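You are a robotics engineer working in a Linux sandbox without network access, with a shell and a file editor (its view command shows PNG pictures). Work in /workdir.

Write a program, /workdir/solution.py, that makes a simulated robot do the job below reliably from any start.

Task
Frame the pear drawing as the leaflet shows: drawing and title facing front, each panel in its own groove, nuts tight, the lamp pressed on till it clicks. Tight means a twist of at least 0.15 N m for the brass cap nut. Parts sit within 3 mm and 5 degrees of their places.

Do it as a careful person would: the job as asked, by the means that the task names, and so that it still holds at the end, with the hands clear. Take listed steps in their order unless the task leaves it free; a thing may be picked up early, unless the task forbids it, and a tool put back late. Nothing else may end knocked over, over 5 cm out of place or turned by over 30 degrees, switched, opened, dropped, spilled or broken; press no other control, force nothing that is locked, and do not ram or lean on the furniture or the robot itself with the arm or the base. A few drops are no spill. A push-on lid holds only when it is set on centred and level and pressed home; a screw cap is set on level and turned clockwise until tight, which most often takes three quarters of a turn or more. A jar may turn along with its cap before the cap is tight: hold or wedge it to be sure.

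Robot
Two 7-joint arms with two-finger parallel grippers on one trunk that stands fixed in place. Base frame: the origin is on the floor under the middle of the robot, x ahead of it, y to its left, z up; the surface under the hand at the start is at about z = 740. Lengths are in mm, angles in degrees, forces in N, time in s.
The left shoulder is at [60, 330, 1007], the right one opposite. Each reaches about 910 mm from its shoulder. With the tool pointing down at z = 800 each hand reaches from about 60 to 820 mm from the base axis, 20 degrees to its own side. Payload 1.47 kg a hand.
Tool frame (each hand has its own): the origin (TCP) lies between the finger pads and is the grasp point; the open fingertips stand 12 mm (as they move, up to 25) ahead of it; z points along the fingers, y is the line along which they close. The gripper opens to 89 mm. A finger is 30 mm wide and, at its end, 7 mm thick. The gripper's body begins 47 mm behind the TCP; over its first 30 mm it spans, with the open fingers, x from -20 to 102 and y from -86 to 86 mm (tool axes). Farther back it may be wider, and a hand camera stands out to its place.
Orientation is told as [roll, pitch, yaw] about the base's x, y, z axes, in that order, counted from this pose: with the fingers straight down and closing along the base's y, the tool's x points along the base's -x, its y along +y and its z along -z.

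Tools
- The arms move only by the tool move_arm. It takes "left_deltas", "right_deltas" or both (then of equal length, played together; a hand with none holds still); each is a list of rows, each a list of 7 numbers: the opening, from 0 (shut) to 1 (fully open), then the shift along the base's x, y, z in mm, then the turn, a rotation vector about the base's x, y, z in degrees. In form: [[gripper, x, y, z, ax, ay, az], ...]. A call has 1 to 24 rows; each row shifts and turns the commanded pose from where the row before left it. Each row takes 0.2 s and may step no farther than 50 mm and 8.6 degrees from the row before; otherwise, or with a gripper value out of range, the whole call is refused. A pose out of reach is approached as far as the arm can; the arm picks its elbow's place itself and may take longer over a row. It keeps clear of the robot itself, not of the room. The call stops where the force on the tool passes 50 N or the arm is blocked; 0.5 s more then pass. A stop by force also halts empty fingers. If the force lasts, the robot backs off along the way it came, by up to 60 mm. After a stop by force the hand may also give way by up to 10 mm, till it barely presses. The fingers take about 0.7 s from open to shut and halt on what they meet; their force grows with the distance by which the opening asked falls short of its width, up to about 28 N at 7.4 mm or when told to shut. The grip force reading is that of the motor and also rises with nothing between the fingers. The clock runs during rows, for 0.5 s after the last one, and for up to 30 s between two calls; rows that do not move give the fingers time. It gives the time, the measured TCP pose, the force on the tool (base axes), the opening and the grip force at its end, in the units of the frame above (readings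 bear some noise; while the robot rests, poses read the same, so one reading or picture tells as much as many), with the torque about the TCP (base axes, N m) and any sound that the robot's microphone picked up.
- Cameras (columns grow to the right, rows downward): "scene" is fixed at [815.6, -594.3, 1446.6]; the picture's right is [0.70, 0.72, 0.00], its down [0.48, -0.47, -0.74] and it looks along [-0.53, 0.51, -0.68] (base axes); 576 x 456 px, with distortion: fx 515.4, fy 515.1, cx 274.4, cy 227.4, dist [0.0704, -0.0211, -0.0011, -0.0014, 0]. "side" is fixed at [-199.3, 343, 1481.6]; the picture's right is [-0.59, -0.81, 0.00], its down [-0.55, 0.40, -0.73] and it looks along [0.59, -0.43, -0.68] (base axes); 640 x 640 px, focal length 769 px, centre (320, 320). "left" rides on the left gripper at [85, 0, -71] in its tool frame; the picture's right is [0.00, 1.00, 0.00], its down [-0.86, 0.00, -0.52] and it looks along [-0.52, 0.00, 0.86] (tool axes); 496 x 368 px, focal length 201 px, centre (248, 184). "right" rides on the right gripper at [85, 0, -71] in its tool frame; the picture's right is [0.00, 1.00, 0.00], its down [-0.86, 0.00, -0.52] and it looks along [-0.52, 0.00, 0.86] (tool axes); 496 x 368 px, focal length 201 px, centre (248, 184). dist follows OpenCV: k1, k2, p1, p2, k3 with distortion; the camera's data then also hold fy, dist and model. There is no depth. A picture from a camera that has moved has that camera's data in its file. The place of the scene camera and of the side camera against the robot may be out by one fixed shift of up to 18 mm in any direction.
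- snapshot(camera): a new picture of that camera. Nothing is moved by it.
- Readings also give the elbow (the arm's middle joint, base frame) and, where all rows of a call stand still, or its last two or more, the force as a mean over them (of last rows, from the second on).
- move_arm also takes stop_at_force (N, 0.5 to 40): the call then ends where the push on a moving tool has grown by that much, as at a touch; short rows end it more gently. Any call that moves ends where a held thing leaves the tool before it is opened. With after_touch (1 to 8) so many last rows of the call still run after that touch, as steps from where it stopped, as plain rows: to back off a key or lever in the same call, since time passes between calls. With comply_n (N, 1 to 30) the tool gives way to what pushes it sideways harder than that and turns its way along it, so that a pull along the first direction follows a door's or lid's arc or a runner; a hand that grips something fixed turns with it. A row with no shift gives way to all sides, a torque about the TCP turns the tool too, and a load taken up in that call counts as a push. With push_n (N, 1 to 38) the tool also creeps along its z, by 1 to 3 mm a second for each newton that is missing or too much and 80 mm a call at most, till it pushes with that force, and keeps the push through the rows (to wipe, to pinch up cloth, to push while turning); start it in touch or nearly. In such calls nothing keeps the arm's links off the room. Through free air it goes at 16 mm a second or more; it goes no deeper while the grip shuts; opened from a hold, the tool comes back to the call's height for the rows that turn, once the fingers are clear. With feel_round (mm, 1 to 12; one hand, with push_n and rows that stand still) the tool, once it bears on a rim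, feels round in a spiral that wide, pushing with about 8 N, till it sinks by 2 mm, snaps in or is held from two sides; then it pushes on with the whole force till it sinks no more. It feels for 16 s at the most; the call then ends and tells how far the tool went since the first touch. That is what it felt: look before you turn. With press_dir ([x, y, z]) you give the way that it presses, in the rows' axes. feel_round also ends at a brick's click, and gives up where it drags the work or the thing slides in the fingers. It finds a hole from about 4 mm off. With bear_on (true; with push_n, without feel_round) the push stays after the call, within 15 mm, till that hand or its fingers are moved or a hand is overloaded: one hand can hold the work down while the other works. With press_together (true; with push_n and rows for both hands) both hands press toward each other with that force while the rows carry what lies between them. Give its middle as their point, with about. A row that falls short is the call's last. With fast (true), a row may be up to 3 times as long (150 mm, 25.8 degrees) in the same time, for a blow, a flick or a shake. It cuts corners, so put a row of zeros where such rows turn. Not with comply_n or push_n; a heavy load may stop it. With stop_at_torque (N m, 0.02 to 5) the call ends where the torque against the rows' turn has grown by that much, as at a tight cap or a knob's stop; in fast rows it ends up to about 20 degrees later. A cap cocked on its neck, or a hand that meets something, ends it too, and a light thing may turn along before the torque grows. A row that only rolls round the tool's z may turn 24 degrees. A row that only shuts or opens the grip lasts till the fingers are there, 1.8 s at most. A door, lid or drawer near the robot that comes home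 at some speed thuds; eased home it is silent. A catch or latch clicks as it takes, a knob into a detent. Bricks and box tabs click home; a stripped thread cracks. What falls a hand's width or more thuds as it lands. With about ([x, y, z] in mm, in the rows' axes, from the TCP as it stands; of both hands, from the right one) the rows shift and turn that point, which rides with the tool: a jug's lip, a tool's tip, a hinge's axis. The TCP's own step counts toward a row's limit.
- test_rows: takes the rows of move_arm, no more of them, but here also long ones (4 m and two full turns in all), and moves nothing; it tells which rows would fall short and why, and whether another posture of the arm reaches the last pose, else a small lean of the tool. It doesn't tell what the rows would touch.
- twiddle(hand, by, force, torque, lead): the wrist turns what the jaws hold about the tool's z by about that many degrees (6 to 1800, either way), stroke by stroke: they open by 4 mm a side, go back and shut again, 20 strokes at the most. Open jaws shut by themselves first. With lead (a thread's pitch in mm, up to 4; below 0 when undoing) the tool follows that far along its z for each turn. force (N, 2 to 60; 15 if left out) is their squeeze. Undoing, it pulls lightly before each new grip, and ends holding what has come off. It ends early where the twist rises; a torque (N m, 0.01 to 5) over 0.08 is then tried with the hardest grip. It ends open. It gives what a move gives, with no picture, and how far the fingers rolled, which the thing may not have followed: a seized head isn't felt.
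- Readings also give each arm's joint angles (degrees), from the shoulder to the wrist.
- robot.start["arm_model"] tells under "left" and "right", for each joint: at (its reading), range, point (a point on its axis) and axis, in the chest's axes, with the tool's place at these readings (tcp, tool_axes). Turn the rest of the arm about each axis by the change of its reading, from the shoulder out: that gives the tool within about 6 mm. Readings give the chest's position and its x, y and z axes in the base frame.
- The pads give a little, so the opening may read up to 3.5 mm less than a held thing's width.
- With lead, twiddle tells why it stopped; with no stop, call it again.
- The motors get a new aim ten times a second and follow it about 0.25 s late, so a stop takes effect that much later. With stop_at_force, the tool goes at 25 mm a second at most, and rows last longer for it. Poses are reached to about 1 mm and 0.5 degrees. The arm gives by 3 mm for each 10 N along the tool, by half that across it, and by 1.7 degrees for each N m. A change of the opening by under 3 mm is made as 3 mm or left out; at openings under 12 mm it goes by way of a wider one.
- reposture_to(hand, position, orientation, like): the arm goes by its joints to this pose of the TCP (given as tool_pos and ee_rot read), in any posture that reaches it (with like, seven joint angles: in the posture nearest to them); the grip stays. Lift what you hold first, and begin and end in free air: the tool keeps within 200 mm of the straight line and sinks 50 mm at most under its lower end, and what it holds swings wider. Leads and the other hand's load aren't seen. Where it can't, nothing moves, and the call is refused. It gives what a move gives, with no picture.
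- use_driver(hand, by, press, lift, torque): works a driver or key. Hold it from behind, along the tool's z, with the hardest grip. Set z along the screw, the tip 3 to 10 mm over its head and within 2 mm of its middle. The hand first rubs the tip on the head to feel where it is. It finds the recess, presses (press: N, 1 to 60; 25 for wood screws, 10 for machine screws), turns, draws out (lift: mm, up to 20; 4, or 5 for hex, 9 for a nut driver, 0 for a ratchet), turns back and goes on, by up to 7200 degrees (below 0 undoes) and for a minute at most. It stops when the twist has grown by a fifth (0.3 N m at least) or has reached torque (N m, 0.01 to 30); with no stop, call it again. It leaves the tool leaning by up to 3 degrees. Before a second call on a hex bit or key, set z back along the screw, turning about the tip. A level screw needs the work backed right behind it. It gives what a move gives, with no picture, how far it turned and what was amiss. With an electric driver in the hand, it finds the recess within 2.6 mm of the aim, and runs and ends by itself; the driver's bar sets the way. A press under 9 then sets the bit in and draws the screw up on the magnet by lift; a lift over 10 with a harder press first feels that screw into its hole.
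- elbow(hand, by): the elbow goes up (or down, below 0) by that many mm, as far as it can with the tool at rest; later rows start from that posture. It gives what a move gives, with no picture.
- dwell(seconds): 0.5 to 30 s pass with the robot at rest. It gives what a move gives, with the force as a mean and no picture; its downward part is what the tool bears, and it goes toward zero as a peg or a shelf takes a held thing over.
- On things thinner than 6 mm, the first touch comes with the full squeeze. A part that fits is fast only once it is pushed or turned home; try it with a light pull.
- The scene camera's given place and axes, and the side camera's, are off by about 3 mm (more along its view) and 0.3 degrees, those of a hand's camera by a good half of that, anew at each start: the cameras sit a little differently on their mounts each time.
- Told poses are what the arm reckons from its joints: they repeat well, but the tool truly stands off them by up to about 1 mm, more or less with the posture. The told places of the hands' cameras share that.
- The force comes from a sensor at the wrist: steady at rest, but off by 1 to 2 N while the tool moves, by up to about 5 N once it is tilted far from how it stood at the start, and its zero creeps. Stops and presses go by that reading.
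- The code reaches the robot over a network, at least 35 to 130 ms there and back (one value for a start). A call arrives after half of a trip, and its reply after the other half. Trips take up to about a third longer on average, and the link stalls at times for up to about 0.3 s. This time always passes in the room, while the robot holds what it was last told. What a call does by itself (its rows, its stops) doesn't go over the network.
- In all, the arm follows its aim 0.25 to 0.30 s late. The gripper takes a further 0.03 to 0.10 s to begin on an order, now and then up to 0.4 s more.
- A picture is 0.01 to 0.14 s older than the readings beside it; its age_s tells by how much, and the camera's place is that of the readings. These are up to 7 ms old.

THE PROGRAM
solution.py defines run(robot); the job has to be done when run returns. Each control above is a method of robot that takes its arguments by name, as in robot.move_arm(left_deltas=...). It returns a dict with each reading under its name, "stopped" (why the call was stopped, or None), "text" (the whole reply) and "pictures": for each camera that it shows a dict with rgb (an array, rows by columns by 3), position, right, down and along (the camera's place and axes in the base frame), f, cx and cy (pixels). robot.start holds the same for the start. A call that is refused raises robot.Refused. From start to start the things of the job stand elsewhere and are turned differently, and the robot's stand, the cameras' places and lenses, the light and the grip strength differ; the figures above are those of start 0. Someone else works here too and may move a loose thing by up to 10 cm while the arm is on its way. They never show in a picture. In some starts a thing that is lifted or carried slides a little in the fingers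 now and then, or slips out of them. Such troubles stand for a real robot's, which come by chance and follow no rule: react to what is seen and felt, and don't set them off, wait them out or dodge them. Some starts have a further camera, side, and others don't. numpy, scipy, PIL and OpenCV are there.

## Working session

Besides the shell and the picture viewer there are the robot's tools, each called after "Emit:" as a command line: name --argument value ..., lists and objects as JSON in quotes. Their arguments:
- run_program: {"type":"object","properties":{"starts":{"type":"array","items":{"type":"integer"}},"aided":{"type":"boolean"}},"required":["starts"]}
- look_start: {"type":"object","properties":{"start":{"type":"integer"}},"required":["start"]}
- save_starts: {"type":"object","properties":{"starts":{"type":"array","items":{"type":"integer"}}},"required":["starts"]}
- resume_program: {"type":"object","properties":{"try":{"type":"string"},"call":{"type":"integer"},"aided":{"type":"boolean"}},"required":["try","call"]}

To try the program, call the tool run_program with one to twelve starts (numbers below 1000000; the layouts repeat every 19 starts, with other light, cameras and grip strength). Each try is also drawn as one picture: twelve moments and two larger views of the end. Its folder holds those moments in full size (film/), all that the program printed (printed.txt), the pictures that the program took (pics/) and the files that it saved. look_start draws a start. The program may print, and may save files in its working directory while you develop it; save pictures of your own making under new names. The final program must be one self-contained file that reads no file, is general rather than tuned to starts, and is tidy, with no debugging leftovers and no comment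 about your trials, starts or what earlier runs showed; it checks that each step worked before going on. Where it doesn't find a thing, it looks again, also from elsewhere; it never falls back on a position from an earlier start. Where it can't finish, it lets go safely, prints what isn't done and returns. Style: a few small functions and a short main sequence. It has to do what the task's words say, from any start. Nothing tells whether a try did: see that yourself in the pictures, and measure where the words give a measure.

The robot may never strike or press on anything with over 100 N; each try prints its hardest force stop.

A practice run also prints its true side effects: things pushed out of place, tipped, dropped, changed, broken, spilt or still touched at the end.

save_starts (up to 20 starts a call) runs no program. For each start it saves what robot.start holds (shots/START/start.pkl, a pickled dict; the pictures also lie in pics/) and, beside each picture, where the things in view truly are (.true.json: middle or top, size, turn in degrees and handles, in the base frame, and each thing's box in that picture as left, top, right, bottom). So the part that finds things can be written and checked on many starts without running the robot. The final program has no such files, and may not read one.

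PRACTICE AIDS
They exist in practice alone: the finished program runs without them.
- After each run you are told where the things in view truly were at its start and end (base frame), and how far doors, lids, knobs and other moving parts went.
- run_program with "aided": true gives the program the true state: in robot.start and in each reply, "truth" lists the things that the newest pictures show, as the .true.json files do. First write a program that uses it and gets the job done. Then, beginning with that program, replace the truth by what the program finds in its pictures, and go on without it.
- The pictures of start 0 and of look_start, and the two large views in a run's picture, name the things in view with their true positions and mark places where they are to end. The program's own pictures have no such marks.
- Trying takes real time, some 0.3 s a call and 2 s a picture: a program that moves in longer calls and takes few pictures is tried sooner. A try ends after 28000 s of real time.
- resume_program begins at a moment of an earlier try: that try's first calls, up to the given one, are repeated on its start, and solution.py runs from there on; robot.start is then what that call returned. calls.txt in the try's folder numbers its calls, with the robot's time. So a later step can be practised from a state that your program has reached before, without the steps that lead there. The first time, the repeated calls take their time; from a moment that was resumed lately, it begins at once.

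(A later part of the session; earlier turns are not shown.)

```bash
cd /workdir && wc -l src/*.py && cat src/a_geom.py src/b_kit.py
```

```text
  221 src/a_geom.py
  100 src/b_kit.py
  325 src/c_vision.py
   98 src/d_arm.py
  218 src/e_hand.py
  192 src/f_scene.py
  187 src/g_plan.py
  301 src/h_work.py
 1642 total
"""Frames the pear drawing: plinth, rail, posts, four panels, top rail, nuts, lamp arm, lamp, title.

Each part is found in the hand cameras' pictures by its known shape, gripped where the hand is free
both at its start and at its place, measured again in the fingers, and then felt into its seat.
Lengths are in mm, angles in degrees; poses are 4 x 4 matrices in the base frame.
"""
import copy
import functools
import itertools
from dataclasses import dataclass

import cv2
import numpy as np
from scipy.spatial.transform import Rotation


class Trouble(Exception):
    """A step did not go as it should."""


class NoWay(Trouble):
    """A hand has no free way to where it should go."""


# ---------------------------------------------------------------- poses

X, Y, Z = np.eye(3)
inv = np.linalg.inv
RANDOM = np.random.default_rng(0)


def pose(p=(0, 0, 0), turn=(0, 0, 0)):
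    """The pose at p, turned by a rotation vector or matrix."""
    T = np.eye(4)
    turn = np.asarray(turn, float)
    T[:3, :3] = turn if turn.ndim == 2 else cv2.Rodrigues(np.radians(turn))[0]
    T[:3, 3] = p
    return T


def aimed(p, z, y):
    """The pose at p with this z axis, and its y axis as near to y as it can be."""
    z = unit(np.asarray(z, float))
    x = unit(np.cross(y, z))
    return pose(p, np.c_[x, np.cross(z, x), z])


def raised(T, by):
    return pose(by * Z) @ T


def apply(T, points):
    points = np.asarray(points, float) @ np.swapaxes(T[..., :3, :3], -1, -2)
    return points + (T[:3, 3] if T.ndim == 2 else T[..., None, :3, 3])


def gap(A, B):
    """Shift and turn, in the base's axes, that lead from A to B."""
    turn = Rotation.from_matrix(B[..., :3, :3] @ np.swapaxes(A[..., :3, :3], -1, -2))
    return B[..., :3, 3] - A[..., :3, 3], turn.as_rotvec(degrees=True)


def norm(v):
    return np.linalg.norm(v, axis=-1)


def unit(v):
    return v / (norm(v)[..., None] + 1e-9)


def angle(a, b):
    return np.degrees(np.arccos(np.clip((unit(a) * unit(b)).sum(-1), -1, 1)))


# ---------------------------------------------------------------- boxes, as matrices that map the cube [-1, 1]^3

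CUBE = np.array(list(itertools.product((-1, 1), repeat=3)), float)
SIDE_PAIRS = np.array(list(itertools.combinations(range(6), 2))).T
NO_BOXES = np.zeros((0, 4, 4))


def span(middle, width):
    return middle - width / 2, middle + width / 2


def box(x, y, z):
    """Each argument is a span, or a width about zero."""
    lo, hi = np.array([span(0, a) if np.isscalar(a) else a for a in (x, y, z)], float).T
    return pose((lo + hi) / 2, np.diag(np.abs(hi - lo) / 2))


def grown(boxes, by):
    boxes = np.array(boxes)
    boxes[..., :3, :3] *= 1 + by / np.linalg.norm(boxes[..., :3, :3], axis=-2, keepdims=True)
    return boxes


def bounds(boxes, margin):
    spread = np.abs(boxes[..., :3, :3]).sum(-1) + margin
    return boxes[..., :3, 3] - spread, boxes[..., :3, 3] + spread


def separation(sets, boxes, reach=40.0):
    """For each set of boxes (n x m), its distance from the other boxes: below 0 inside, at most reach."""
    (low, high), (begin, end) = bounds(sets, reach), bounds(boxes, 0)
    near = np.flatnonzero(((begin < high.max((0, 1), initial=-1e9)) & (end > low.min((0, 1), initial=1e9))).all(-1))
    n, m, k = np.nonzero(np.all([(begin[near, j] < high[..., j, None]) & (end[near, j] > low[..., j, None]) for j in range(3)], 0))
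    a, b = sets[n, m, :3], boxes[near[k], :3]
    sides = np.concatenate([a[..., :3], b[..., :3]], 2)
    axes = unit(np.cross(sides[..., SIDE_PAIRS[0]], sides[..., SIDE_PAIRS[1]], axis=1).transpose(0, 2, 1) + 1e-3)
    gaps = np.abs(axes @ (a - b)[..., 3:])[..., 0] - np.abs(axes @ sides).sum(2)
    least = np.full(len(sets), reach)
    np.minimum.at(least, n, gaps.max(1, initial=-1e9))
    return least


def in_boxes(points, boxes):
    """The points in the coordinates of each box (boxes x 3 x points)."""
    return (inv(boxes) @ np.c_[points, np.ones(len(points))].T)[:, :3]


def within(points, boxes):
    return (np.abs(in_boxes(points, boxes)) < 1).all(1).any(0)


def first_hit(eye, points, boxes):
    """The share of the way from eye to each point at which a box is met (inf where none is)."""
    local = in_boxes(np.vstack([points, eye]), boxes).astype(np.float32)
    start, ray = local[..., -1:], local[..., :-1] - local[..., -1:]
    ray[ray == 0] = 1e-9
    middle, half = -start / ray, np.abs(1 / ray)
    enter, leave = (middle - half).max(1), (middle + half).min(1)
    return np.where((enter < leave) & (leave > 0), enter, np.inf).min(0, initial=np.inf)


def hidden(points, eye, boxes):
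    return first_hit(eye, points, boxes) < 1


def box_edges(b):
    pairs = [(p, q) for p, q in itertools.combinations(CUBE, 2) if np.count_nonzero(p - q) == 1]
    return list(apply(b, pairs))


def rim(x, y, z):
    """The four edges of a level rectangle."""
    return [edge for edge in box_edges(box(x, y, (z - 1, z))) if edge[:, 2].min() > z - 0.5]


def circle(x, y, z, radius, sides=16):
    a = np.linspace(0, 2 * np.pi, sides, endpoint=False)
    return np.c_[x + radius * np.cos(a), y + radius * np.sin(a), np.full(sides, z)]


def loop(points):
    return list(np.stack([points, np.roll(points, 1, 0)], 1))


def turned(x, y, profile):
    """Points on an upright turned body; the profile lists (radius, z)."""
    return np.vstack([circle(x, y, z, radius, 24) for radius, z in profile])


def dotted(lines, spacing):
    """Points spaced along the lines, and the lines' directions there."""
    lines = np.reshape(lines, (-1, 2, 3))
    along = lines[:, 1] - lines[:, 0]
    counts = np.maximum(1, norm(along) // spacing).astype(int)
    k = np.repeat(np.arange(len(lines)), counts)
    share = (np.arange(len(k)) - np.repeat(np.cumsum(counts) - counts, counts) + 1) / (counts[k] + 1)
    return lines[k, 0] + share[:, None] * along[k], unit(along[k])


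class Shape:
    """Boxes, further lines drawn on them, and round bodies; a colour for each box and body."""

    def __init__(self, boxes, lines=(), rounds=(), colours=0, spacing=3.0, clear=False):
        self.rounds, self.spacing, self.clear = rounds, spacing, clear
        self.blocks = np.reshape(boxes, (-1, 4, 4))
        self.boxes = np.array(list(boxes) + [box(*zip(r.min(0), r.max(0))) for r in rounds])
        self.corners = np.vstack([apply(b, CUBE) for b in self.boxes])
        self.middle = self.boxes[0, :3, 3]
        self.dots = dotted([edge for b in boxes for edge in box_edges(b)] + list(lines), spacing)
        self.colours = np.broadcast_to(colours, len(self.boxes))
        self.size = np.ptp(self.corners, axis=0)
        cores = [b @ np.diag([*np.maximum(0.3, 1 - 3 / norm(b[:3, :3].T)), 1]) for b in self.boxes]
        spots = [dotted(box_edges(b) if k == 0 else apply(b, [CUBE[:4], CUBE[:3:-1]]).swapaxes(0, 1), self.size.max() / 9)[0]
                 for k, b in enumerate(cores)]
        spots[0] = np.vstack([spots[0], apply(cores[0], CUBE)])
        self.beyond = apply(grown(self.boxes[0], 6), np.vstack([CUBE, dotted(box_edges(pose()), 0.6)[0]]))
        self.spots, self.spot_colours = np.vstack(spots), np.repeat(self.colours, [len(s) for s in spots])

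    def outline(self, eye):
        """Points on the edges that show from eye, and the edges' directions."""
        lines = []
        for points in self.rounds:
            seen = apply(inv(aimed(eye, points.mean(0) - eye, (0.3, 0.5, 0.7))), points)
            hull = cv2.convexHull((1000 * seen[:, :2] / seen[:, 2:]).astype(np.float32), returnPoints=False)
            lines += loop(points[hull[:, 0]])
        points, along = map(np.vstack, zip(self.dots, dotted(lines, self.spacing)))
        seen = ~hidden(points, eye, grown(self.blocks, -0.15))
        return points[seen], along[seen]


class Thing:
    """A shape with a name, a pose (None while it isn't known) and the seat that it has been put in."""

    def __init__(self, name, shape, at=None):
        self.name, self.shape, self.pose, self.seat = name, shape, at, None

    @property
    def boxes(self):
        return self.pose @ self.shape.boxes

    @property
    def middle(self):
        return apply(self.pose, self.shape.middle)


def boxes_of(things):
    return np.vstack([NO_BOXES] + [thing.boxes for thing in things if thing.pose is not None])


# ---------------------------------------------------------------- the kit's shapes

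WALNUT, BRASS, PAPER, BLUE, BROWN, GREEN = range(6)

# The plinth's frame (middle of its underside, x toward the back) is the frame of the whole board.
DOWELS = [turned(5, y, [(4, 22), (4, 31)]) for y in (-60, 60)]
PLINTH = Shape([box(90, 270, (0, 22))], rim(span(5, 28), span(106, 14), 22) + rim(span(5, 28), span(-106, 14), 22)
               + rim(span(-31, 4), 61, 22), DOWELS, [WALNUT, BRASS, BRASS])
MAT = Shape([box((-185, 115), 800, (-6, 0))], spacing=6)
TABLE = box((-500, 700), 1800, (-100, -6))  # with a margin all round
TABLE_EDGE = -225
WALLS = np.array([box(3000, (-800, -685), (0, 1500)), box((585, 700), 3000, (0, 1500)), box((100, 700), (700, 1200), (0, 250))])
RACK_SLOTS = (70, 25, -20, -65)
HOLDERS = Shape([box((-76, 81), span(285, 140), (0, 30)), box(span(-140, 20), span(290, 80), (0, 12)),
                 box(span(65, 49), span(-245, 116), (0, 19)), box(span(75, 28), span(-355, 28), (0, 30))])
LEAFLET = Shape([pose((-96, 0, 4), (0, 30, 0)) @ box((0, 2), 420, (0, 296)), box(194, 420, (0, 3))],
                colours=PAPER, spacing=8)

SHORT_RAIL = Shape([box(40, 189, (0, 16))], loop(circle(0, 60, 16, 4.3, 8)) + loop(circle(0, -60, 16, 4.3, 8)))
LONG_RAIL = Shape([box(40, 248, (0, 16)), box(18, 18, (16, 42))],
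                  loop(circle(0, 106, 16, 3.2, 8)) + loop(circle(0, -106, 16, 3.2, 8)), colours=[WALNUT, BRASS])
# A post stands on its tenon, with its grooves toward +y.
GROOVES = (11.25, 3.75, -3.75, -11.25)
POST = Shape([box(40, 22, (14, 179)), box(27.4, 13.4, (0, 14))], rounds=[turned(0, 0, [(2.5, 179), (2.5, 206)])],
             colours=[WALNUT, WALNUT, BRASS])
PANEL, PANE = [Shape([box(3, 200, (0, 148))], clear=clear) for clear in (False, True)]
DOME = [(11.8, 12), (8, 17), (3, 19.8)]
NUT = Shape([], rounds=[turned(0, 0, [(10, 0), (11.8, 11)] + DOME), turned(0, 0, DOME)], colours=BRASS, spacing=1.5)
LAMP_ARM = Shape([box((-45, 6), 12, (37, 49)), box(8, 8, (0, 37)), box(span(-39, 6), 6, (49, 57))], colours=BRASS, spacing=1.5)
LAMP = Shape([box(22, 110, (0, 16))], colours=BRASS, spacing=2)
TITLE = Shape([box(3, 60, (0, 26))], colours=BRASS, spacing=1.5)

PANELS = ("backing board", "pear drawing", "window mount", "clear pane")
PARTS = [("short rail", SHORT_RAIL), ("post", POST), ("post", POST), ("long rail", LONG_RAIL), ("nut", NUT), ("nut", NUT),
         ("lamp arm", LAMP_ARM), ("lamp", LAMP), ("title", TITLE)] + list(zip(PANELS, (PANEL, PANEL, PANEL, PANE)))
HOMES = {"lamp arm": pose((75, -355, 3)), "title": pose((-140, 290, 4))}


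@dataclass(eq=False)
class Seat:
    """Where a part goes, in the plinth's frame."""
    name: str
    at: tuple
    depth: float  # how far the part goes in from where it would first meet a rim
    on: str  # what it goes into
    turns: tuple = (0,)  # the turns about z at which it fits
    gap: float = 0  # how far above the seat the fingers let go
    top: tuple = (0, 0, 0)  # where it is pressed, in its own frame
    hover: float = 25  # how far over the rim it is brought
    push: float = 10  # how hard it may meet a rim without turning in the fingers (N)
    felt: bool = False  # whether its slot is so narrow that the hand has to feel round for it
    lead: float = 0  # a panel goes in tilted, with one corner so far ahead of its middle
    flat: tuple = None  # from the seat to a flat spot, where a small part is first stood to feel how it is held

    def poses(self, plinth):
        return [plinth @ pose(self.at, turn * Z) for turn in self.turns]

    def poised(self, goal, height):
        """The part's pose for going in, with its lowest corner so high over the rim."""
        return raised(goal, self.depth + self.lead + height) @ pose(turn=-np.degrees(self.lead / 100) * X)


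# In the leaflet's order.
SEATS = [Seat("short rail", (5, 0, 22), 10, "plinth", (0, 180), top=(0, 0, 16)),
         *[Seat("post", (5, y, 8), 16, "plinth", (turn,), top=(0, 0, 206)) for y, turn in ((-106.4, 0), (106.4, 180))],
         *[Seat(name, (5 + x, 0, 38), 149, "post", gap=41, top=(0, 0, 148), hover=36, push=5, lead=7)
           for name, x in zip(PANELS, GROOVES)],
         Seat("long rail", (5, 0, 187), 27, "post", (0, 180), top=(0, 0, 42)),
         *[Seat("nut", (5, y, 203), 11, "post", tuple(range(0, 360, 30)), gap=6, push=4, flat=(0, -y / 3, 0))
           for y in (-106, 106)],
         Seat("lamp arm", (5, 0, 203), 26, "long rail", top=(0, 0, 49)),
         Seat("lamp", (-34, 0, 252), 8, "lamp arm", (0, 180), gap=5, top=(0, 0, 16)),
         Seat("title", (-31, 0, 15), 7, "plinth", push=4, felt=True, flat=(-7.5, 0, 7))]


# ---------------------------------------------------------------- the hand's shape (tool frame)

FULL_OPENING = 88.7
CAMERA = aimed((85, 0, -71), (-0.515, 0, 0.857), (-0.857, 0, -0.515))
CAMERA_BOXES = np.array([box((68, 110), 36, (-112, -62)), box((36, 72), 18, (-140, -96))])


def fingertip(width):
    """How far the fingertips stand ahead of the TCP."""
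    return np.sqrt(55 ** 2 - (width / 2 - 9) ** 2) - 30


def gripper_boxes(width):
    w, tip = width / 2, fingertip(width)
    finger = [box(30, (w, w + 7), (tip - 38, tip)), box(18, (w + 7, w + 12), (tip - 38, tip - 7)),
              box(34, (w + 2, w + 23), (tip - 54, tip - 36)), box(30, (w + 5, w + 34), (tip - 68, tip - 52)),
              box(24, (w + 10, w / 2 + 64), (-92, tip - 66))]
    body = [box(54, 104, (-90, -47)), box(76, 104, (-150, -90)), box((-58, -30), 34, (-130, -88))]
    return np.concatenate([finger, np.diag([1, -1, 1, 1]) @ finger, body])


def hand_boxes(width):
    return np.concatenate([gripper_boxes(width), CAMERA_BOXES])
```

```bash
cd /workdir && cat src/g_plan.py
```

```text
# ---------------------------------------------------------------- choosing grasps

PLAY = 12  # how much wider than a part the fingers come to it
APPROACH = 60  # how far back along the fingers that way begins
PAD = np.array([(x, 0, z) for x in range(-14, 15, 2) for z in range(-35, 0, 2)])
REST, RACK = Seat("rest", (0, 0, 0), 0, "table", gap=1), Seat("rack", (0, 0, 0), 26, "table", gap=8)
WORK_ROOM = box(130, 330, (0, 300))  # round the plinth; nothing is put down there


@dataclass
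class Plan:
    """How a part gets from where it lies to a seat or a rest."""
    cost: float
    hand: Hand
    part: Thing
    tool: np.ndarray  # in the part's frame
    width: float
    seat: Seat
    goal: np.ndarray
    postures: list  # to come to the part in, and to hover over the goal in


def fingertip_poses(half, across):
    """Poses of the fingertips' middle that straddle a box: from all round, at several places and depths."""
    poses = []
    for turn, y in itertools.product(range(0, 360, 5 if half @ across > 25 else 15), (across, -across)):
        T = pose(turn=turn * across) @ aimed((0, 0, 0), np.roll(across, 1), y)
        extent = np.abs(T[:3, 0]) @ half
        for x in np.linspace(-1, 1, 9) * max(0.8 * extent, 12):
            near = np.clip(x, -0.9 * extent, 0.9 * extent)
            entry = 400 * first_hit(apply(T, (near, 0, -200)), apply(T, [(near, 0, 200)]), [np.diag([*half, 1])])[0] - 200
            poses += [T @ pose((x, 0, entry + depth)) for depth in (5, 8, 11, 13, 16, 20, 26, 34)]
    return np.array(poses)


@functools.cache
def grasps(shape):
    """For each way across a shape: its width, tool poses in the shape's frame, and how poorly each holds."""
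    half = np.diag(shape.boxes[0])[:3]
    if shape is NUT:
        tips = np.array([pose(3 * Z, turn * Z) @ aimed((0, 0, 0), -Z, Y) for turn in range(0, 360, 30)])
        return [(2 * half[0], tips @ pose(-fingertip(2 * half[0]) * Z), np.zeros(len(tips)))]
    ways = []
    for across in np.eye(3)[:2][half[:2] < 33]:
        width, tips = 2 * half @ across, pose(shape.middle) @ fingertip_poses(half, across)
        pads = apply(tips, PAD)
        on = (np.abs(pads - shape.middle) < half - 1.5 * (half > 5)).all(-1)
        area, contact = 4.0 * on.sum(1) + 1, (pads * on[..., None]).sum(1) / (on.sum(1)[:, None] + 1e-9)
        poorness = 200 / np.sqrt(area) + (norm(contact[:, :2]) / 10) ** 2 + (norm(contact - shape.middle) / 25) ** 2
        tools = tips @ pose(-fingertip(width) * Z)
        ok = (area > 20) & (hand_room(tools, width, [], shape.boxes) > 3)
        ways.append((width, tools[ok], poorness[ok]))
    return ways


def hand_room(tools, width, rises, obstacles):
    """How free the hand is as it comes open to each tool pose, and shut at these heights over it."""
    room = np.full(len(tools), 10.0)
    stations = [(tools @ pose(-back * Z), width + PLAY) for back in (0, 20, 45)] + [(raised(tools, rise), width) for rise in rises]
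    for poses, opening in stations:
        k = np.flatnonzero(room > 0)
        room[k] = np.minimum(room[k], separation(poses[k, None] @ hand_boxes(opening), obstacles, 10))
    return room


def end_cost(tools, width, rise, obstacles):
    """What it costs to hold a part with these tool poses at one end of its way: for the tool's lean and for lack of room."""
    lean = angle(tools[:, :3, 2], -Z)
    k = np.flatnonzero(lean < 95)
    room = np.zeros(len(tools))
    room[k] = hand_room(tools[k], width, np.linspace(0, rise, 2 + int(rise // 50)), obstacles)
    return np.where(room > 1.2, (lean / 30) ** 2 + 10 / np.maximum(room, 1), np.inf)


def arm_cost(hand, paths, obstacles):
    """The postures in which to begin the paths, and what they cost for lack of room and for a strained wrist."""
    q, free = hand.postures(paths, NO_BOXES, obstacles)
    strain = np.abs(q[:, 2]) / 40 + 3 * (q[:, 6] / 150) ** 4 + 2 * (q[:, 4] / 120) ** 2 + 8 * np.exp(-(q[:, 5] / 15) ** 2)
    return q, np.where(free > 6, ((ROOM - free) / 6) ** 2 + strain, np.inf)


def shortlist(tools, cost):
    """Of the tool poses that aren't much dearer than the cheapest, the best two of those that are turned alike."""
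    order, kinds = np.argsort(cost), {}
    for k in order[cost[order] < cost.min(initial=1e9) + 25]:
        kinds.setdefault((tools[k, :3, :3].round(2) + 0).tobytes(), []).append(k)
    return np.array([k for kind in kinds.values() for k in kind[:2]], int)


def lift_for(part):
    return 165 if part.name in PANELS else 45


def best_plan(hands, part, start, places, ways=None):
    """The cheapest plan from the start (None: it is held already) to one of the places, each a seat and a pose."""
    plans = []
    for hand, (width, tools, poorness) in itertools.product(hands, ways or grasps(part.shape)):
        obstacles = hand.obstacles(part)
        at_start = poorness + (0 if start is None else end_cost(start @ tools, width, lift_for(part), obstacles))
        tools, at_start = tools[np.isfinite(at_start)], at_start[np.isfinite(at_start)]
        for seat, goal in places:
            down, rise = raised(goal, seat.gap), seat.depth + seat.hover - seat.gap
            cost = at_start + end_cost(down @ tools, width, rise, obstacles)
            k = shortlist(tools, cost)
            if not len(k):
                continue
            ends = [(raised(down @ tools[k], rise), down @ tools[k], down @ tools[k] @ pose(-APPROACH * Z))]
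            if start is not None:
                ends.insert(0, (start @ tools[k] @ pose(-APPROACH * Z), start @ tools[k], raised(start @ tools[k], lift_for(part))))
            postures, costs = zip(*[arm_cost(hand, np.stack(end, 1), obstacles) for end in ends])
            total = cost[k] + sum(costs) + norm(postures[0] - postures[-1]) / 100
            j = total.argmin()
            plans.append(Plan(total[j], hand, part, tools[k[j]], width, seat, goal, [q[j] for q in postures]))
    return cheapest(plans)


def cheapest(plans):
    return min((plan for plan in plans if plan and np.isfinite(plan.cost)), key=lambda plan: plan.cost, default=None)


def places_for(scene, name):
    """The empty seats for a part of this name, with each pose in which it fits there."""
    return [(seat, goal) for seat in scene.empty() if seat.name == name for goal in seat.poses(scene.plinth.pose)]


def rests(scene, part):
    """Free places where the part could be put down, the handiest first."""
    shape, lies = part.shape, [pose(turn=turn * X) for turn in ((0, 90, -90) if part.shape is POST else (0,))]
    spots = RANDOM.uniform((-190, -540, 0), (330, 540, 0), (8000, 3))
    poses = np.array([scene.board @ pose(spot, RANDOM.integers(24) * 15 * Z) @ lies[k % len(lies)] @ pose(-shape.middle)
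                      for k, spot in enumerate(spots)])
    corners = apply(poses, shape.corners)
    floors = scene.floor(corners.reshape(-1, 3)).reshape(len(poses), -1)
    poses[:, 2, 3] += floors[:, 0] - corners[..., 2].min(1)
    room = separation(poses[:, None] @ shape.boxes, np.vstack([scene.others(part), [scene.plinth.pose @ WORK_ROOM]]), 45)
    ok = (room > 10) & (np.ptp(floors, axis=1) == 0) & (apply(inv(scene.board), corners)[..., 0].min(1) > TABLE_EDGE + 35)
    handiness = room - 0.1 * norm(apply(poses, [shape.middle])[:, 0, :2] - (440, 0)) + RANDOM.normal(0, 8, len(poses))
    return poses[ok][np.argsort(-handiness[ok])[:200]]


def rest_plan(hands, part, holder=None):
    """A plan to put the part down where it can best be taken on to its seat; the holder may have it in hand already."""
    scene, plans = hands[0].scene, []
    ways = holder and [(holder.span, inv(holder.hold)[None], np.zeros(1))]
    places = [(RACK, scene.rack[part.name])] if part.name in PANELS else [(REST, rest) for rest in rests(scene, part)]
    for k, (seat, rest) in enumerate(places):
        plan = best_plan([holder] if holder else hands, part, None if holder else part.pose, [(seat, rest)], ways)
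        if plan:
            onward = best_plan(hands, part, rest, places_for(scene, part.name))
            plan.cost += (onward.cost if onward else 200) + 60 * (part.shape is POST and rest[2, 2] > 0.5)
            plans.append(plan)
        if sum(plan.cost < 200 for plan in plans) > 10 or len(plans) > 30 or k > 40 and not holder:
            break
    return cheapest(plans)


def in_the_way(scene, part, at, rise):
    """The loose things that the part meets as it rises from a pose."""
    boxes = np.array([raised(at, height) for height in np.linspace(0, rise, 6)])[:, None] @ part.shape.boxes
    gaps = [(thing, separation(boxes, thing.boxes)) for thing in scene.loose() if thing is not part]
    return [thing for thing, gap in gaps if gap.min() < (min(gap[0], 0) - 4 if at is part.pose else 3)]


def next_plan(hands, name):
    """A plan to seat a part of this name, or first to move something out of the way or to a handier place."""
    scene = hands[0].scene
    parts = [part for part in scene.loose() if part.name == name]
    if not parts:
        raise Trouble(f"the {name} is not in sight")
    plans, hindrances = [], []
    for part, seat in itertools.product(parts, [seat for seat in scene.empty() if seat.name == name]):
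        on_top = in_the_way(scene, part, part.pose, lift_for(part))
        on_seat = in_the_way(scene, part, seat.poses(scene.plinth.pose)[0], seat.depth + seat.hover)
        hindrances += on_top + on_seat
        if not on_top + on_seat:
            plans.append(best_plan(hands, part, part.pose, [(seat, goal) for goal in seat.poses(scene.plinth.pose)]))
    plans = list(filter(None, plans))
    if plans:
        return min(plans, key=lambda plan: 1.1 * plan.cost + min(
            [60] + [twin.cost for twin in plans if twin.part is not plan.part and twin.seat is not plan.seat]))
    neighbours = [thing for thing in scene.loose() if separation(thing.boxes[None], boxes_of(parts))[0] < 30]
    for thing in dict.fromkeys(hindrances + parts + neighbours):
        if not in_the_way(scene, thing, thing.pose, lift_for(thing)) and (plan := rest_plan(hands, thing)):
            return plan
    raise Trouble(f"no hand can take the {name}")
```

```bash
cd /workdir && cat src/h_work.py
```

```text
# ---------------------------------------------------------------- measuring a part at its seat

GRIP_PLAY = np.array((3, 0.7, 3, 0.1, 3, 0.1))  # how far a part may be off in the fingers (tool axes)


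def foot_doubt(hand, views):
    """How unsure such pictures leave the place of the held part's foot."""
    part, stiffness = hand.load, np.diag(GRIP_PLAY ** -2)
    for view in views:
        points, _, normals = view.edges(part.shape, part.pose, hand.scene.others(part))
        rows = twist_rows(points, view.pull(points, normals), hand.pose)
        stiffness = stiffness + 30 * rows.T @ rows / (len(rows) + 20)
    foot = apply(part.pose, np.array([-Y, Y]) * part.shape.size[1] / 2)
    moves = twist_rows(foot.repeat(3, 0), np.tile(np.diag([1, 1, 0.5]), (2, 1)), hand.pose)
    return np.sqrt(np.trace(moves @ np.linalg.solve(stiffness, moves.T)) / 2)


def watch(hand, path):
    """Brings the other hand's camera to where it best sees the held part, clear of this hand's path; gives its picture."""
    own, target = hand.snap(), hand.load.pose[:3, 3] + (0.15 * hand.load.shape.size[2] - 15) * Z
    eyes = [apply(pose(target, turn * Z) @ pose(turn=up * Y), -far * X)
            for turn in range(0, 360, 20) for up, far in ((20, 220), (35, 200), (35, 270), (55, 230), (45, 340), (70, 290))]
    costs = []
    for eye in eyes:
        view = copy.copy(own)
        view.told, view.robot_boxes = aimed(eye, target - eye, -Z), hand.body()
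        costs.append(600 * foot_doubt(hand, [own, view]))
    return look([hand.other], target, eyes, costs, hand.swept(path))


def measure(plan, views, sigma, frame, guesses):
    """Finds the part, and what it goes into, from some guesses of which the first is likeliest; gives its pose and its seat's."""
    part, shape, scene = plan.part, plan.part.shape, plan.hand.scene
    bases = [thing for thing in scene.fixed() if thing.name in ("plinth", plan.seat.on) and thing is not part]
    blockers = scene.others(part)

    def merit(T):
        moved = norm(apply(T, shape.corners) - apply(guesses[0], shape.corners)).mean()
        return support(shape, T, views, blockers) - 0.07 * ramp(moved, 1, 5) - 0.003 * moved

    fits = [fit([(shape, T, np.where(sigma > 1, sigma, 0.01), frame)], views, blockers, (5, 3, 2), 0.5)[0] for T in guesses]
    jobs = [(shape, max([guesses[0], *fits], key=merit), np.minimum(sigma, 1.5), frame)]
    jobs += [(base.shape, base.pose, (0.4, 0.4, 0.4, 0.1, 0.1, 3 if base.shape is LAMP_ARM else 0.1), base.pose) for base in bases]
    T, *found = fit(jobs, views, scene.others(part, *bases), (3, 2, 1.5, 1.5), 0.8)
    hits = edge_hits(PLINTH, found[0], views, grown(np.vstack([scene.others(part, scene.plinth), T @ shape.boxes]), -0.3))
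    if plan.seat in SEATS and len(hits) > 150 and hits.mean() < 0.2:
        raise Trouble("the plinth is no longer where it was")
    goals = [F @ inv(base.pose) @ plan.goal for F, base in zip(found, bases) if base.name == plan.seat.on] or [plan.goal]
    return T, pose(np.mean(goals, 0)[:3, 3], goals[0][:3, :3])


def measure_held(plan, cameras):
    """Finds how the part lies in the fingers now; gives the pose of its seat.

    It can only have slid along the pads, or be wedged aslant between them, which holds them apart.
    A nut or the title hardly shows between the fingers, and is taken to lie as it was felt to."""
    hand, shape, views = plan.hand, plan.part.shape, [camera.snap() for camera in cameras]
    shift, turn = gap(pose(), hand.hold @ plan.tool)
    length = plan.tool[shape.size.argmax(), :3]
    slips = [pose()] + [pose(by * way) for by in (-10, -5, 5, 10) for way in (X, Z)]
    slips += [pose(by * length) for by in (-25, -20, -15, 15, 20, 25)]
    slips += [pose(turn=by * Y) for by in (-16, -10, -6, -3, 3, 6, 10, 16)]
    slips, sigma = [pose(shift * (X + Z), turn * Y) @ slip for slip in slips] + [pose()], GRIP_PLAY
    if shape in (NUT, TITLE):
        slips, sigma = [hand.hold @ plan.tool], GRIP_PLAY / 1000
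    elif hand.width > plan.width + 0.5 and plan.width > 20:
        slips += [slips[0] @ pose(turn=by * length) for by in (-10, -5, 5, 10)]
        sigma = np.maximum(sigma, (0, 0, 0, 2, 0, 2))
    plan.part.pose, goal = measure(plan, views, sigma, hand.pose, hand.pose @ slips @ inv(plan.tool))
    hand.hold = inv(hand.pose) @ plan.part.pose
    return goal


def measure_free(plan, cameras):
    """Finds the part after the fingers have let it go; gives the pose of its seat."""
    views, guesses = [camera.snap() for camera in cameras], [raised(plan.goal, height) for height in (0, 3, 6, 10, 15, 20)]
    sigma = np.array((1, 1, 2, 1, 1, 1))
    if plan.seat is REST:
        guesses, sigma = guesses[:1], np.array((2, 2, 1e-3, 1e-3, 1e-3, 2))
    plan.part.pose, goal = measure(plan, views, sigma, pose(plan.goal[:3, 3]), guesses)
    return goal


def standing(part, goal):
    """How high the part stands over its seat, and how far it is astray otherwise."""
    ends = part.shape.middle + np.diag(part.shape.size)[part.shape.size.argmax()] * [[-0.5], [0.5]]
    off = apply(part.pose, ends) - apply(goal, ends)
    return off[:, 2].mean(), norm(off - off[:, 2].mean() * Z).max()


# ---------------------------------------------------------------- picking, seating, pressing, tightening

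def sight(hand, part, least):
    """The part's exact pose, if it still lies where it did; at least this share of its edges must show."""
    views, blockers = [hand.snap()], hand.scene.others(part)
    T = fit_one(part.shape, part.pose, [1.2, 1.2, 0.5] + [0.01 if part.shape is NUT else 0.7] * 3, views, blockers)
    if part.name not in PANELS and (support(part.shape, T, views, blockers) < least or shifted(part.shape, T, views, blockers)):
        raise Trouble(f"the {part.name} is no longer where it was")
    return part.pose if part.shape is TITLE else T  # so thin a plate is known better than one picture tells


def pick(plan):
    """Takes the part up from where it lies."""
    hand, part = plan.hand, plan.part
    grasp = part.pose @ plan.tool
    hand.grip(plan.width + PLAY)
    hand.travel(grasp @ pose(-APPROACH * Z), plan.postures[0], [grasp, raised(grasp, lift_for(part))])
    part.pose = sight(hand, part, 0.45 if part.shape is NUT else 0.3)
    grasp = part.pose @ plan.tool
    hand.move([grasp @ pose(-25 * Z)], step=15)
    if hand.move([grasp], step=5, stop_at_force=8)["stopped"]:
        raise Trouble(f"the fingers met something on their way to the {part.name}")
    hand.grip(0)
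    if not max(1, plan.width - 4.5) < hand.width < plan.width + 2:
        raise Trouble(f"the fingers missed the {part.name}")
    sight(hand, part, 0)
    hand.load, hand.hold, hand.span = part, inv(plan.tool), plan.width
    lifted = raised(hand.pose, lift_for(part))
    if hand.move([raised(hand.pose, 30)], step=5, stop_at_force=20)["stopped"]:
        raise Trouble(f"the {part.name} doesn't come free")
    hand.move([lifted])


def lifted_clear(part, level):
    """The part's pose, raised till none of it is below the level."""
    return raised(part.pose, max(0, level - apply(part.pose, part.shape.corners)[:, 2].min()))


def line_up(plan, cameras):
    """Holds the part square and close over its rim, where large errors are put right higher up; gives the pose of its seat."""
    hand, part, seat = plan.hand, plan.part, plan.seat
    for _ in range(6):
        goal = measure_held(plan, cameras)
        over, high = seat.poised(goal, 6), seat.poised(goal, seat.hover - seat.lead)
        shift, turn = gap(part.pose, over)
        if norm(shift) < 3.5 and norm(turn) < 0.7:
            break
        far = norm(shift[:2]) > 3 or norm(turn) > 2
        cramped = hand.room([high, over] @ inv(hand.hold)).min() < 0
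        if far and (cramped or seat in SEATS and norm(gap(pose(), hand.hold @ plan.tool)[1]) > 25):
            raise Trouble(f"the {part.name} has slid too far in the fingers")
        level = apply(high, part.shape.corners)[:, 2].min()
        hand.carry([lifted_clear(part, level), high] if far else [over], step=5, stop_at_force=8)
    return goal


def feel_foot(plan):
    """Stands the held part on the flat spot beside its seat, which tells how far it has slid down in the fingers."""
    hand, spot = plan.hand, pose(plan.hand.scene.plinth.pose[:3, :3] @ plan.seat.flat) @ plan.goal
    hand.carry([raised(spot, hand.load.pose[2, 3] - spot[2, 3]), raised(spot, 14)], step=10, stop_at_force=8)
    if not hand.carry([raised(spot, -7)], step=1, stop_at_force=plan.seat.push)["stopped"]:
        raise Trouble(f"the {plan.part.name} meets nothing beside its seat")
    hand.hold = inv(hand.pose) @ raised(hand.load.pose, spot[2, 3] - hand.load.pose[2, 3])
    hand.move([raised(hand.pose, plan.seat.depth + 6 - plan.seat.flat[2])], step=5)
    hand.carry([plan.seat.poised(plan.goal, 6)], step=10, stop_at_force=8)


def dip(plan, aim, height):
    """Shifts the held part over the aim and lowers it slowly to that height, or till it meets something.

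    A tilted panel sways, so that each corner in turn finds its groove with room to spare, and is then set upright."""
    hand, seat, foot = plan.hand, plan.seat, plan.part.pose[:3, 3]
    heights = np.linspace(seat.depth + 3, height, 12) + seat.lead
    sways = seat.lead * np.interp(heights - seat.depth, (-3, 2), (0.22, -0.22))
    path = [pose(apply(aim, (0, sway, h)) - foot) @ hand.pose for sway, h in zip(sways, heights)]
    upright = [raised(aim, height) @ inv(hand.hold)] if seat.lead else []
    hand.move(path + upright, step=4, stop_at_force=seat.push)


def insert(plan, cameras):
    """Brings the held part down into its seat; where it meets a rim, it is lifted, lined up anew and tried a little aside."""
    hand, part, seat = plan.hand, plan.part, plan.seat
    entry = max(seat.depth - 10 - seat.lead, seat.gap - 3)
    if seat.flat:
        feel_foot(plan)
    elif part.name in PANELS:
        hand.carry([seat.poised(plan.goal, seat.hover - seat.lead)], step=5, stop_at_force=8)
    for attempt in range(10):
        aside = pose(turn=137.5 * attempt * Z)[:3, 0] * 0.7 * np.sqrt(max(0, attempt - 1))
        dip(plan, pose(aside) @ line_up(plan, cameras), entry)
        goal = measure_held(plan, cameras)
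        for search in ({}, {"feel_round": 4}) if seat.felt else ():
            if standing(part, goal)[0] > seat.depth / 2:
                hand.push_down(**search)
        height, astray = standing(part, goal)
        if seat is REST or height < (max(entry, seat.gap) + seat.depth) / 2 and (seat.felt or astray < 3.5):
            if entry > seat.gap - 3:
                hand.move([pose(aside / 2) @ raised(goal, seat.gap - 3) @ inv(hand.hold)], step=4, stop_at_force=8 if seat.lead else 10)
            if not seat.lead or standing(part, goal)[0] < seat.gap + 15:
                return goal
        hand.carry([lifted_clear(part, goal[2, 3] + seat.depth + 6)], step=10)
    raise Trouble(f"the {part.name} doesn't go into its seat")


def press(hands, plan, goal, height):
    """Presses the part home from that height with shut fingertips, no harder than it needs."""
    part, top = plan.part, apply(goal, plan.seat.top)
    tools = np.array([pose(top, turn * Z) @ pose(turn=(0, 180 + lean, 0)) @ pose((15 * np.sign(lean), 0, -fingertip(0)))
                      for turn in range(0, 360, 30) for lean in (0, -15, 15, -30, 30, -45, 45)])
    above, options = raised(tools, height + 18), []
    for hand in hands:
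        q, free = hand.postures(np.stack([above, raised(tools, 8)], 1), hand_boxes(0), hand.obstacles(part))
        cost = norm(q - hand.q) + 10 * angle(tools[:, :3, 2], -Z) + 5 * (ROOM - free)
        options += [(cost[k], hand, tools[k], above[k], q[k]) for k in np.flatnonzero(free > 5)]
    if not options:
        raise Trouble(f"no hand can press the {part.name}")
    _, hand, tool, above, q = min(options, key=lambda option: option[0])
    hand.grip(0)
    hand.travel(above, q, [tool])
    forces = (6, 14) if part.name in PANELS else (6, 14, 22, 30, 38)
    for force in forces:
        deep = raised(tool, -6 - force / 2)
        touched = hand.move([deep], step=2, stop_at_force=force)["stopped"]
        height = hand.pose[2, 3] - tool[2, 3]
        home = hand.scene.clicked if part.shape is LAMP else touched and height < 1.5
        if not touched:
            hand.pose = deep  # the arm has given way, and rows count from where it was told to go
        hand.move([above if home or force == forces[-1] else raised(tool, max(0, height) + 8)])
        if home:
            return
    raise Trouble(f"the {part.name} doesn't go home")


def tighten(plan, goal):
    """Screws the nut in the fingers down, with the hand set true on it every few strokes; tells whether it got tight."""
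    hand, rolled = plan.hand, 0
    hand.other.park()
    hand.load = None
    for _ in range(10):
        reply = hand.call("twiddle", hand=hand.side, by=450, torque=0.25, lead=1)
        rolled, hand.opening = rolled + reply["fingers rolled"], hand.width
        if reply["stopped"]:
            break
        hand.move([aimed(apply(goal, plan.tool[:3, 3]) + max(0, 6 - rolled / 360) * Z, -Z, hand.pose[:3, 1])], step=4)
    return "torque" in str(reply["stopped"]) and rolled > 1400


def place(hands, plan):
    """Brings the held part to its seat or rest, lets go, and sees to it that it is home."""
    hand, part, seat = plan.hand, plan.part, plan.seat
    over, down = [raised(plan.goal, height) @ inv(hand.hold) for height in (seat.depth + seat.hover, seat.gap)]
    away = down @ pose(-APPROACH * Z)
    hand.travel(pose(14 * (part.name in PANELS) * (Z - Y)) @ over, plan.postures[-1], [down, away])
    hand.other.backdrop = watch(hand, [over, (over + down) / 2, down, away])
    cameras, hand.scene.clicked = hands if hand.other.backdrop else [hand], False
    goal = insert(plan, cameras)
    height = standing(part, goal)[0]
    tight = part.shape is NUT and seat in SEATS and tighten(plan, goal)
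    hand.load = None
    hand.grip(plan.width + PLAY)
    hand.move([hand.pose @ pose(-APPROACH * Z)], step=12)
    if seat not in SEATS:
        measure_free(plan, cameras)
        return
    if part.shape is NUT:
        if not tight:
            raise Trouble("the nut doesn't get tight")
    elif seat.felt:
        face = apply(goal, [(0, y, z) for y in range(-26, 27, 4) for z in range(11, 24, 4)])
        if all(view.sample(view.tints[..., BRASS], face).mean() < 0.6 for view in map(Hand.snap, cameras)):
            raise Trouble(f"the {part.name} isn't in its slot")
    elif seat.gap or height > 1.5 or max(standing(part, measure_free(plan, cameras))) > 1.8:
        press(hands, plan, goal, max(height, standing(part, goal)[0]))
    part.pose, part.seat = plan.goal, seat


def clear_out(hands):
    """Takes the hands out from among the things; what they hold is put down."""
    for hand in hands:
        if not hand.load and not hand.opening and hand.width > 1:
            hand.grip(hand.width + PLAY)
        if hand.scene.known:
            hand.back_off()
        if hand.load:
            plan = rest_plan(hands, hand.load, hand)
            if not plan:
                raise Trouble(f"there is no place to put the {hand.load.name} down")
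            place(hands, plan)


def run(robot):
    scene = Scene()
    hands = [Hand(robot, side, scene) for side in ("left", "right")]
    hands[0].other, hands[1].other = hands[1], hands[0]
    for tries_left in range(11, -1, -1):
        try:
            clear_out(hands)
            if tries_left > 1 and scene.empty():
                survey(hands)
            while tries_left > 1 and scene.empty():
                plan = next_plan(hands, scene.empty()[0].name)
                pick(plan)
                place(hands, plan)
            for hand in hands:
                hand.park()
            break
        except (Trouble, robot.Refused) as trouble:
            print(f"Trouble: {trouble}")
    print("Not done: " + ", ".join(seat.name for seat in scene.empty()) if scene.empty() else "The drawing is framed.")
```

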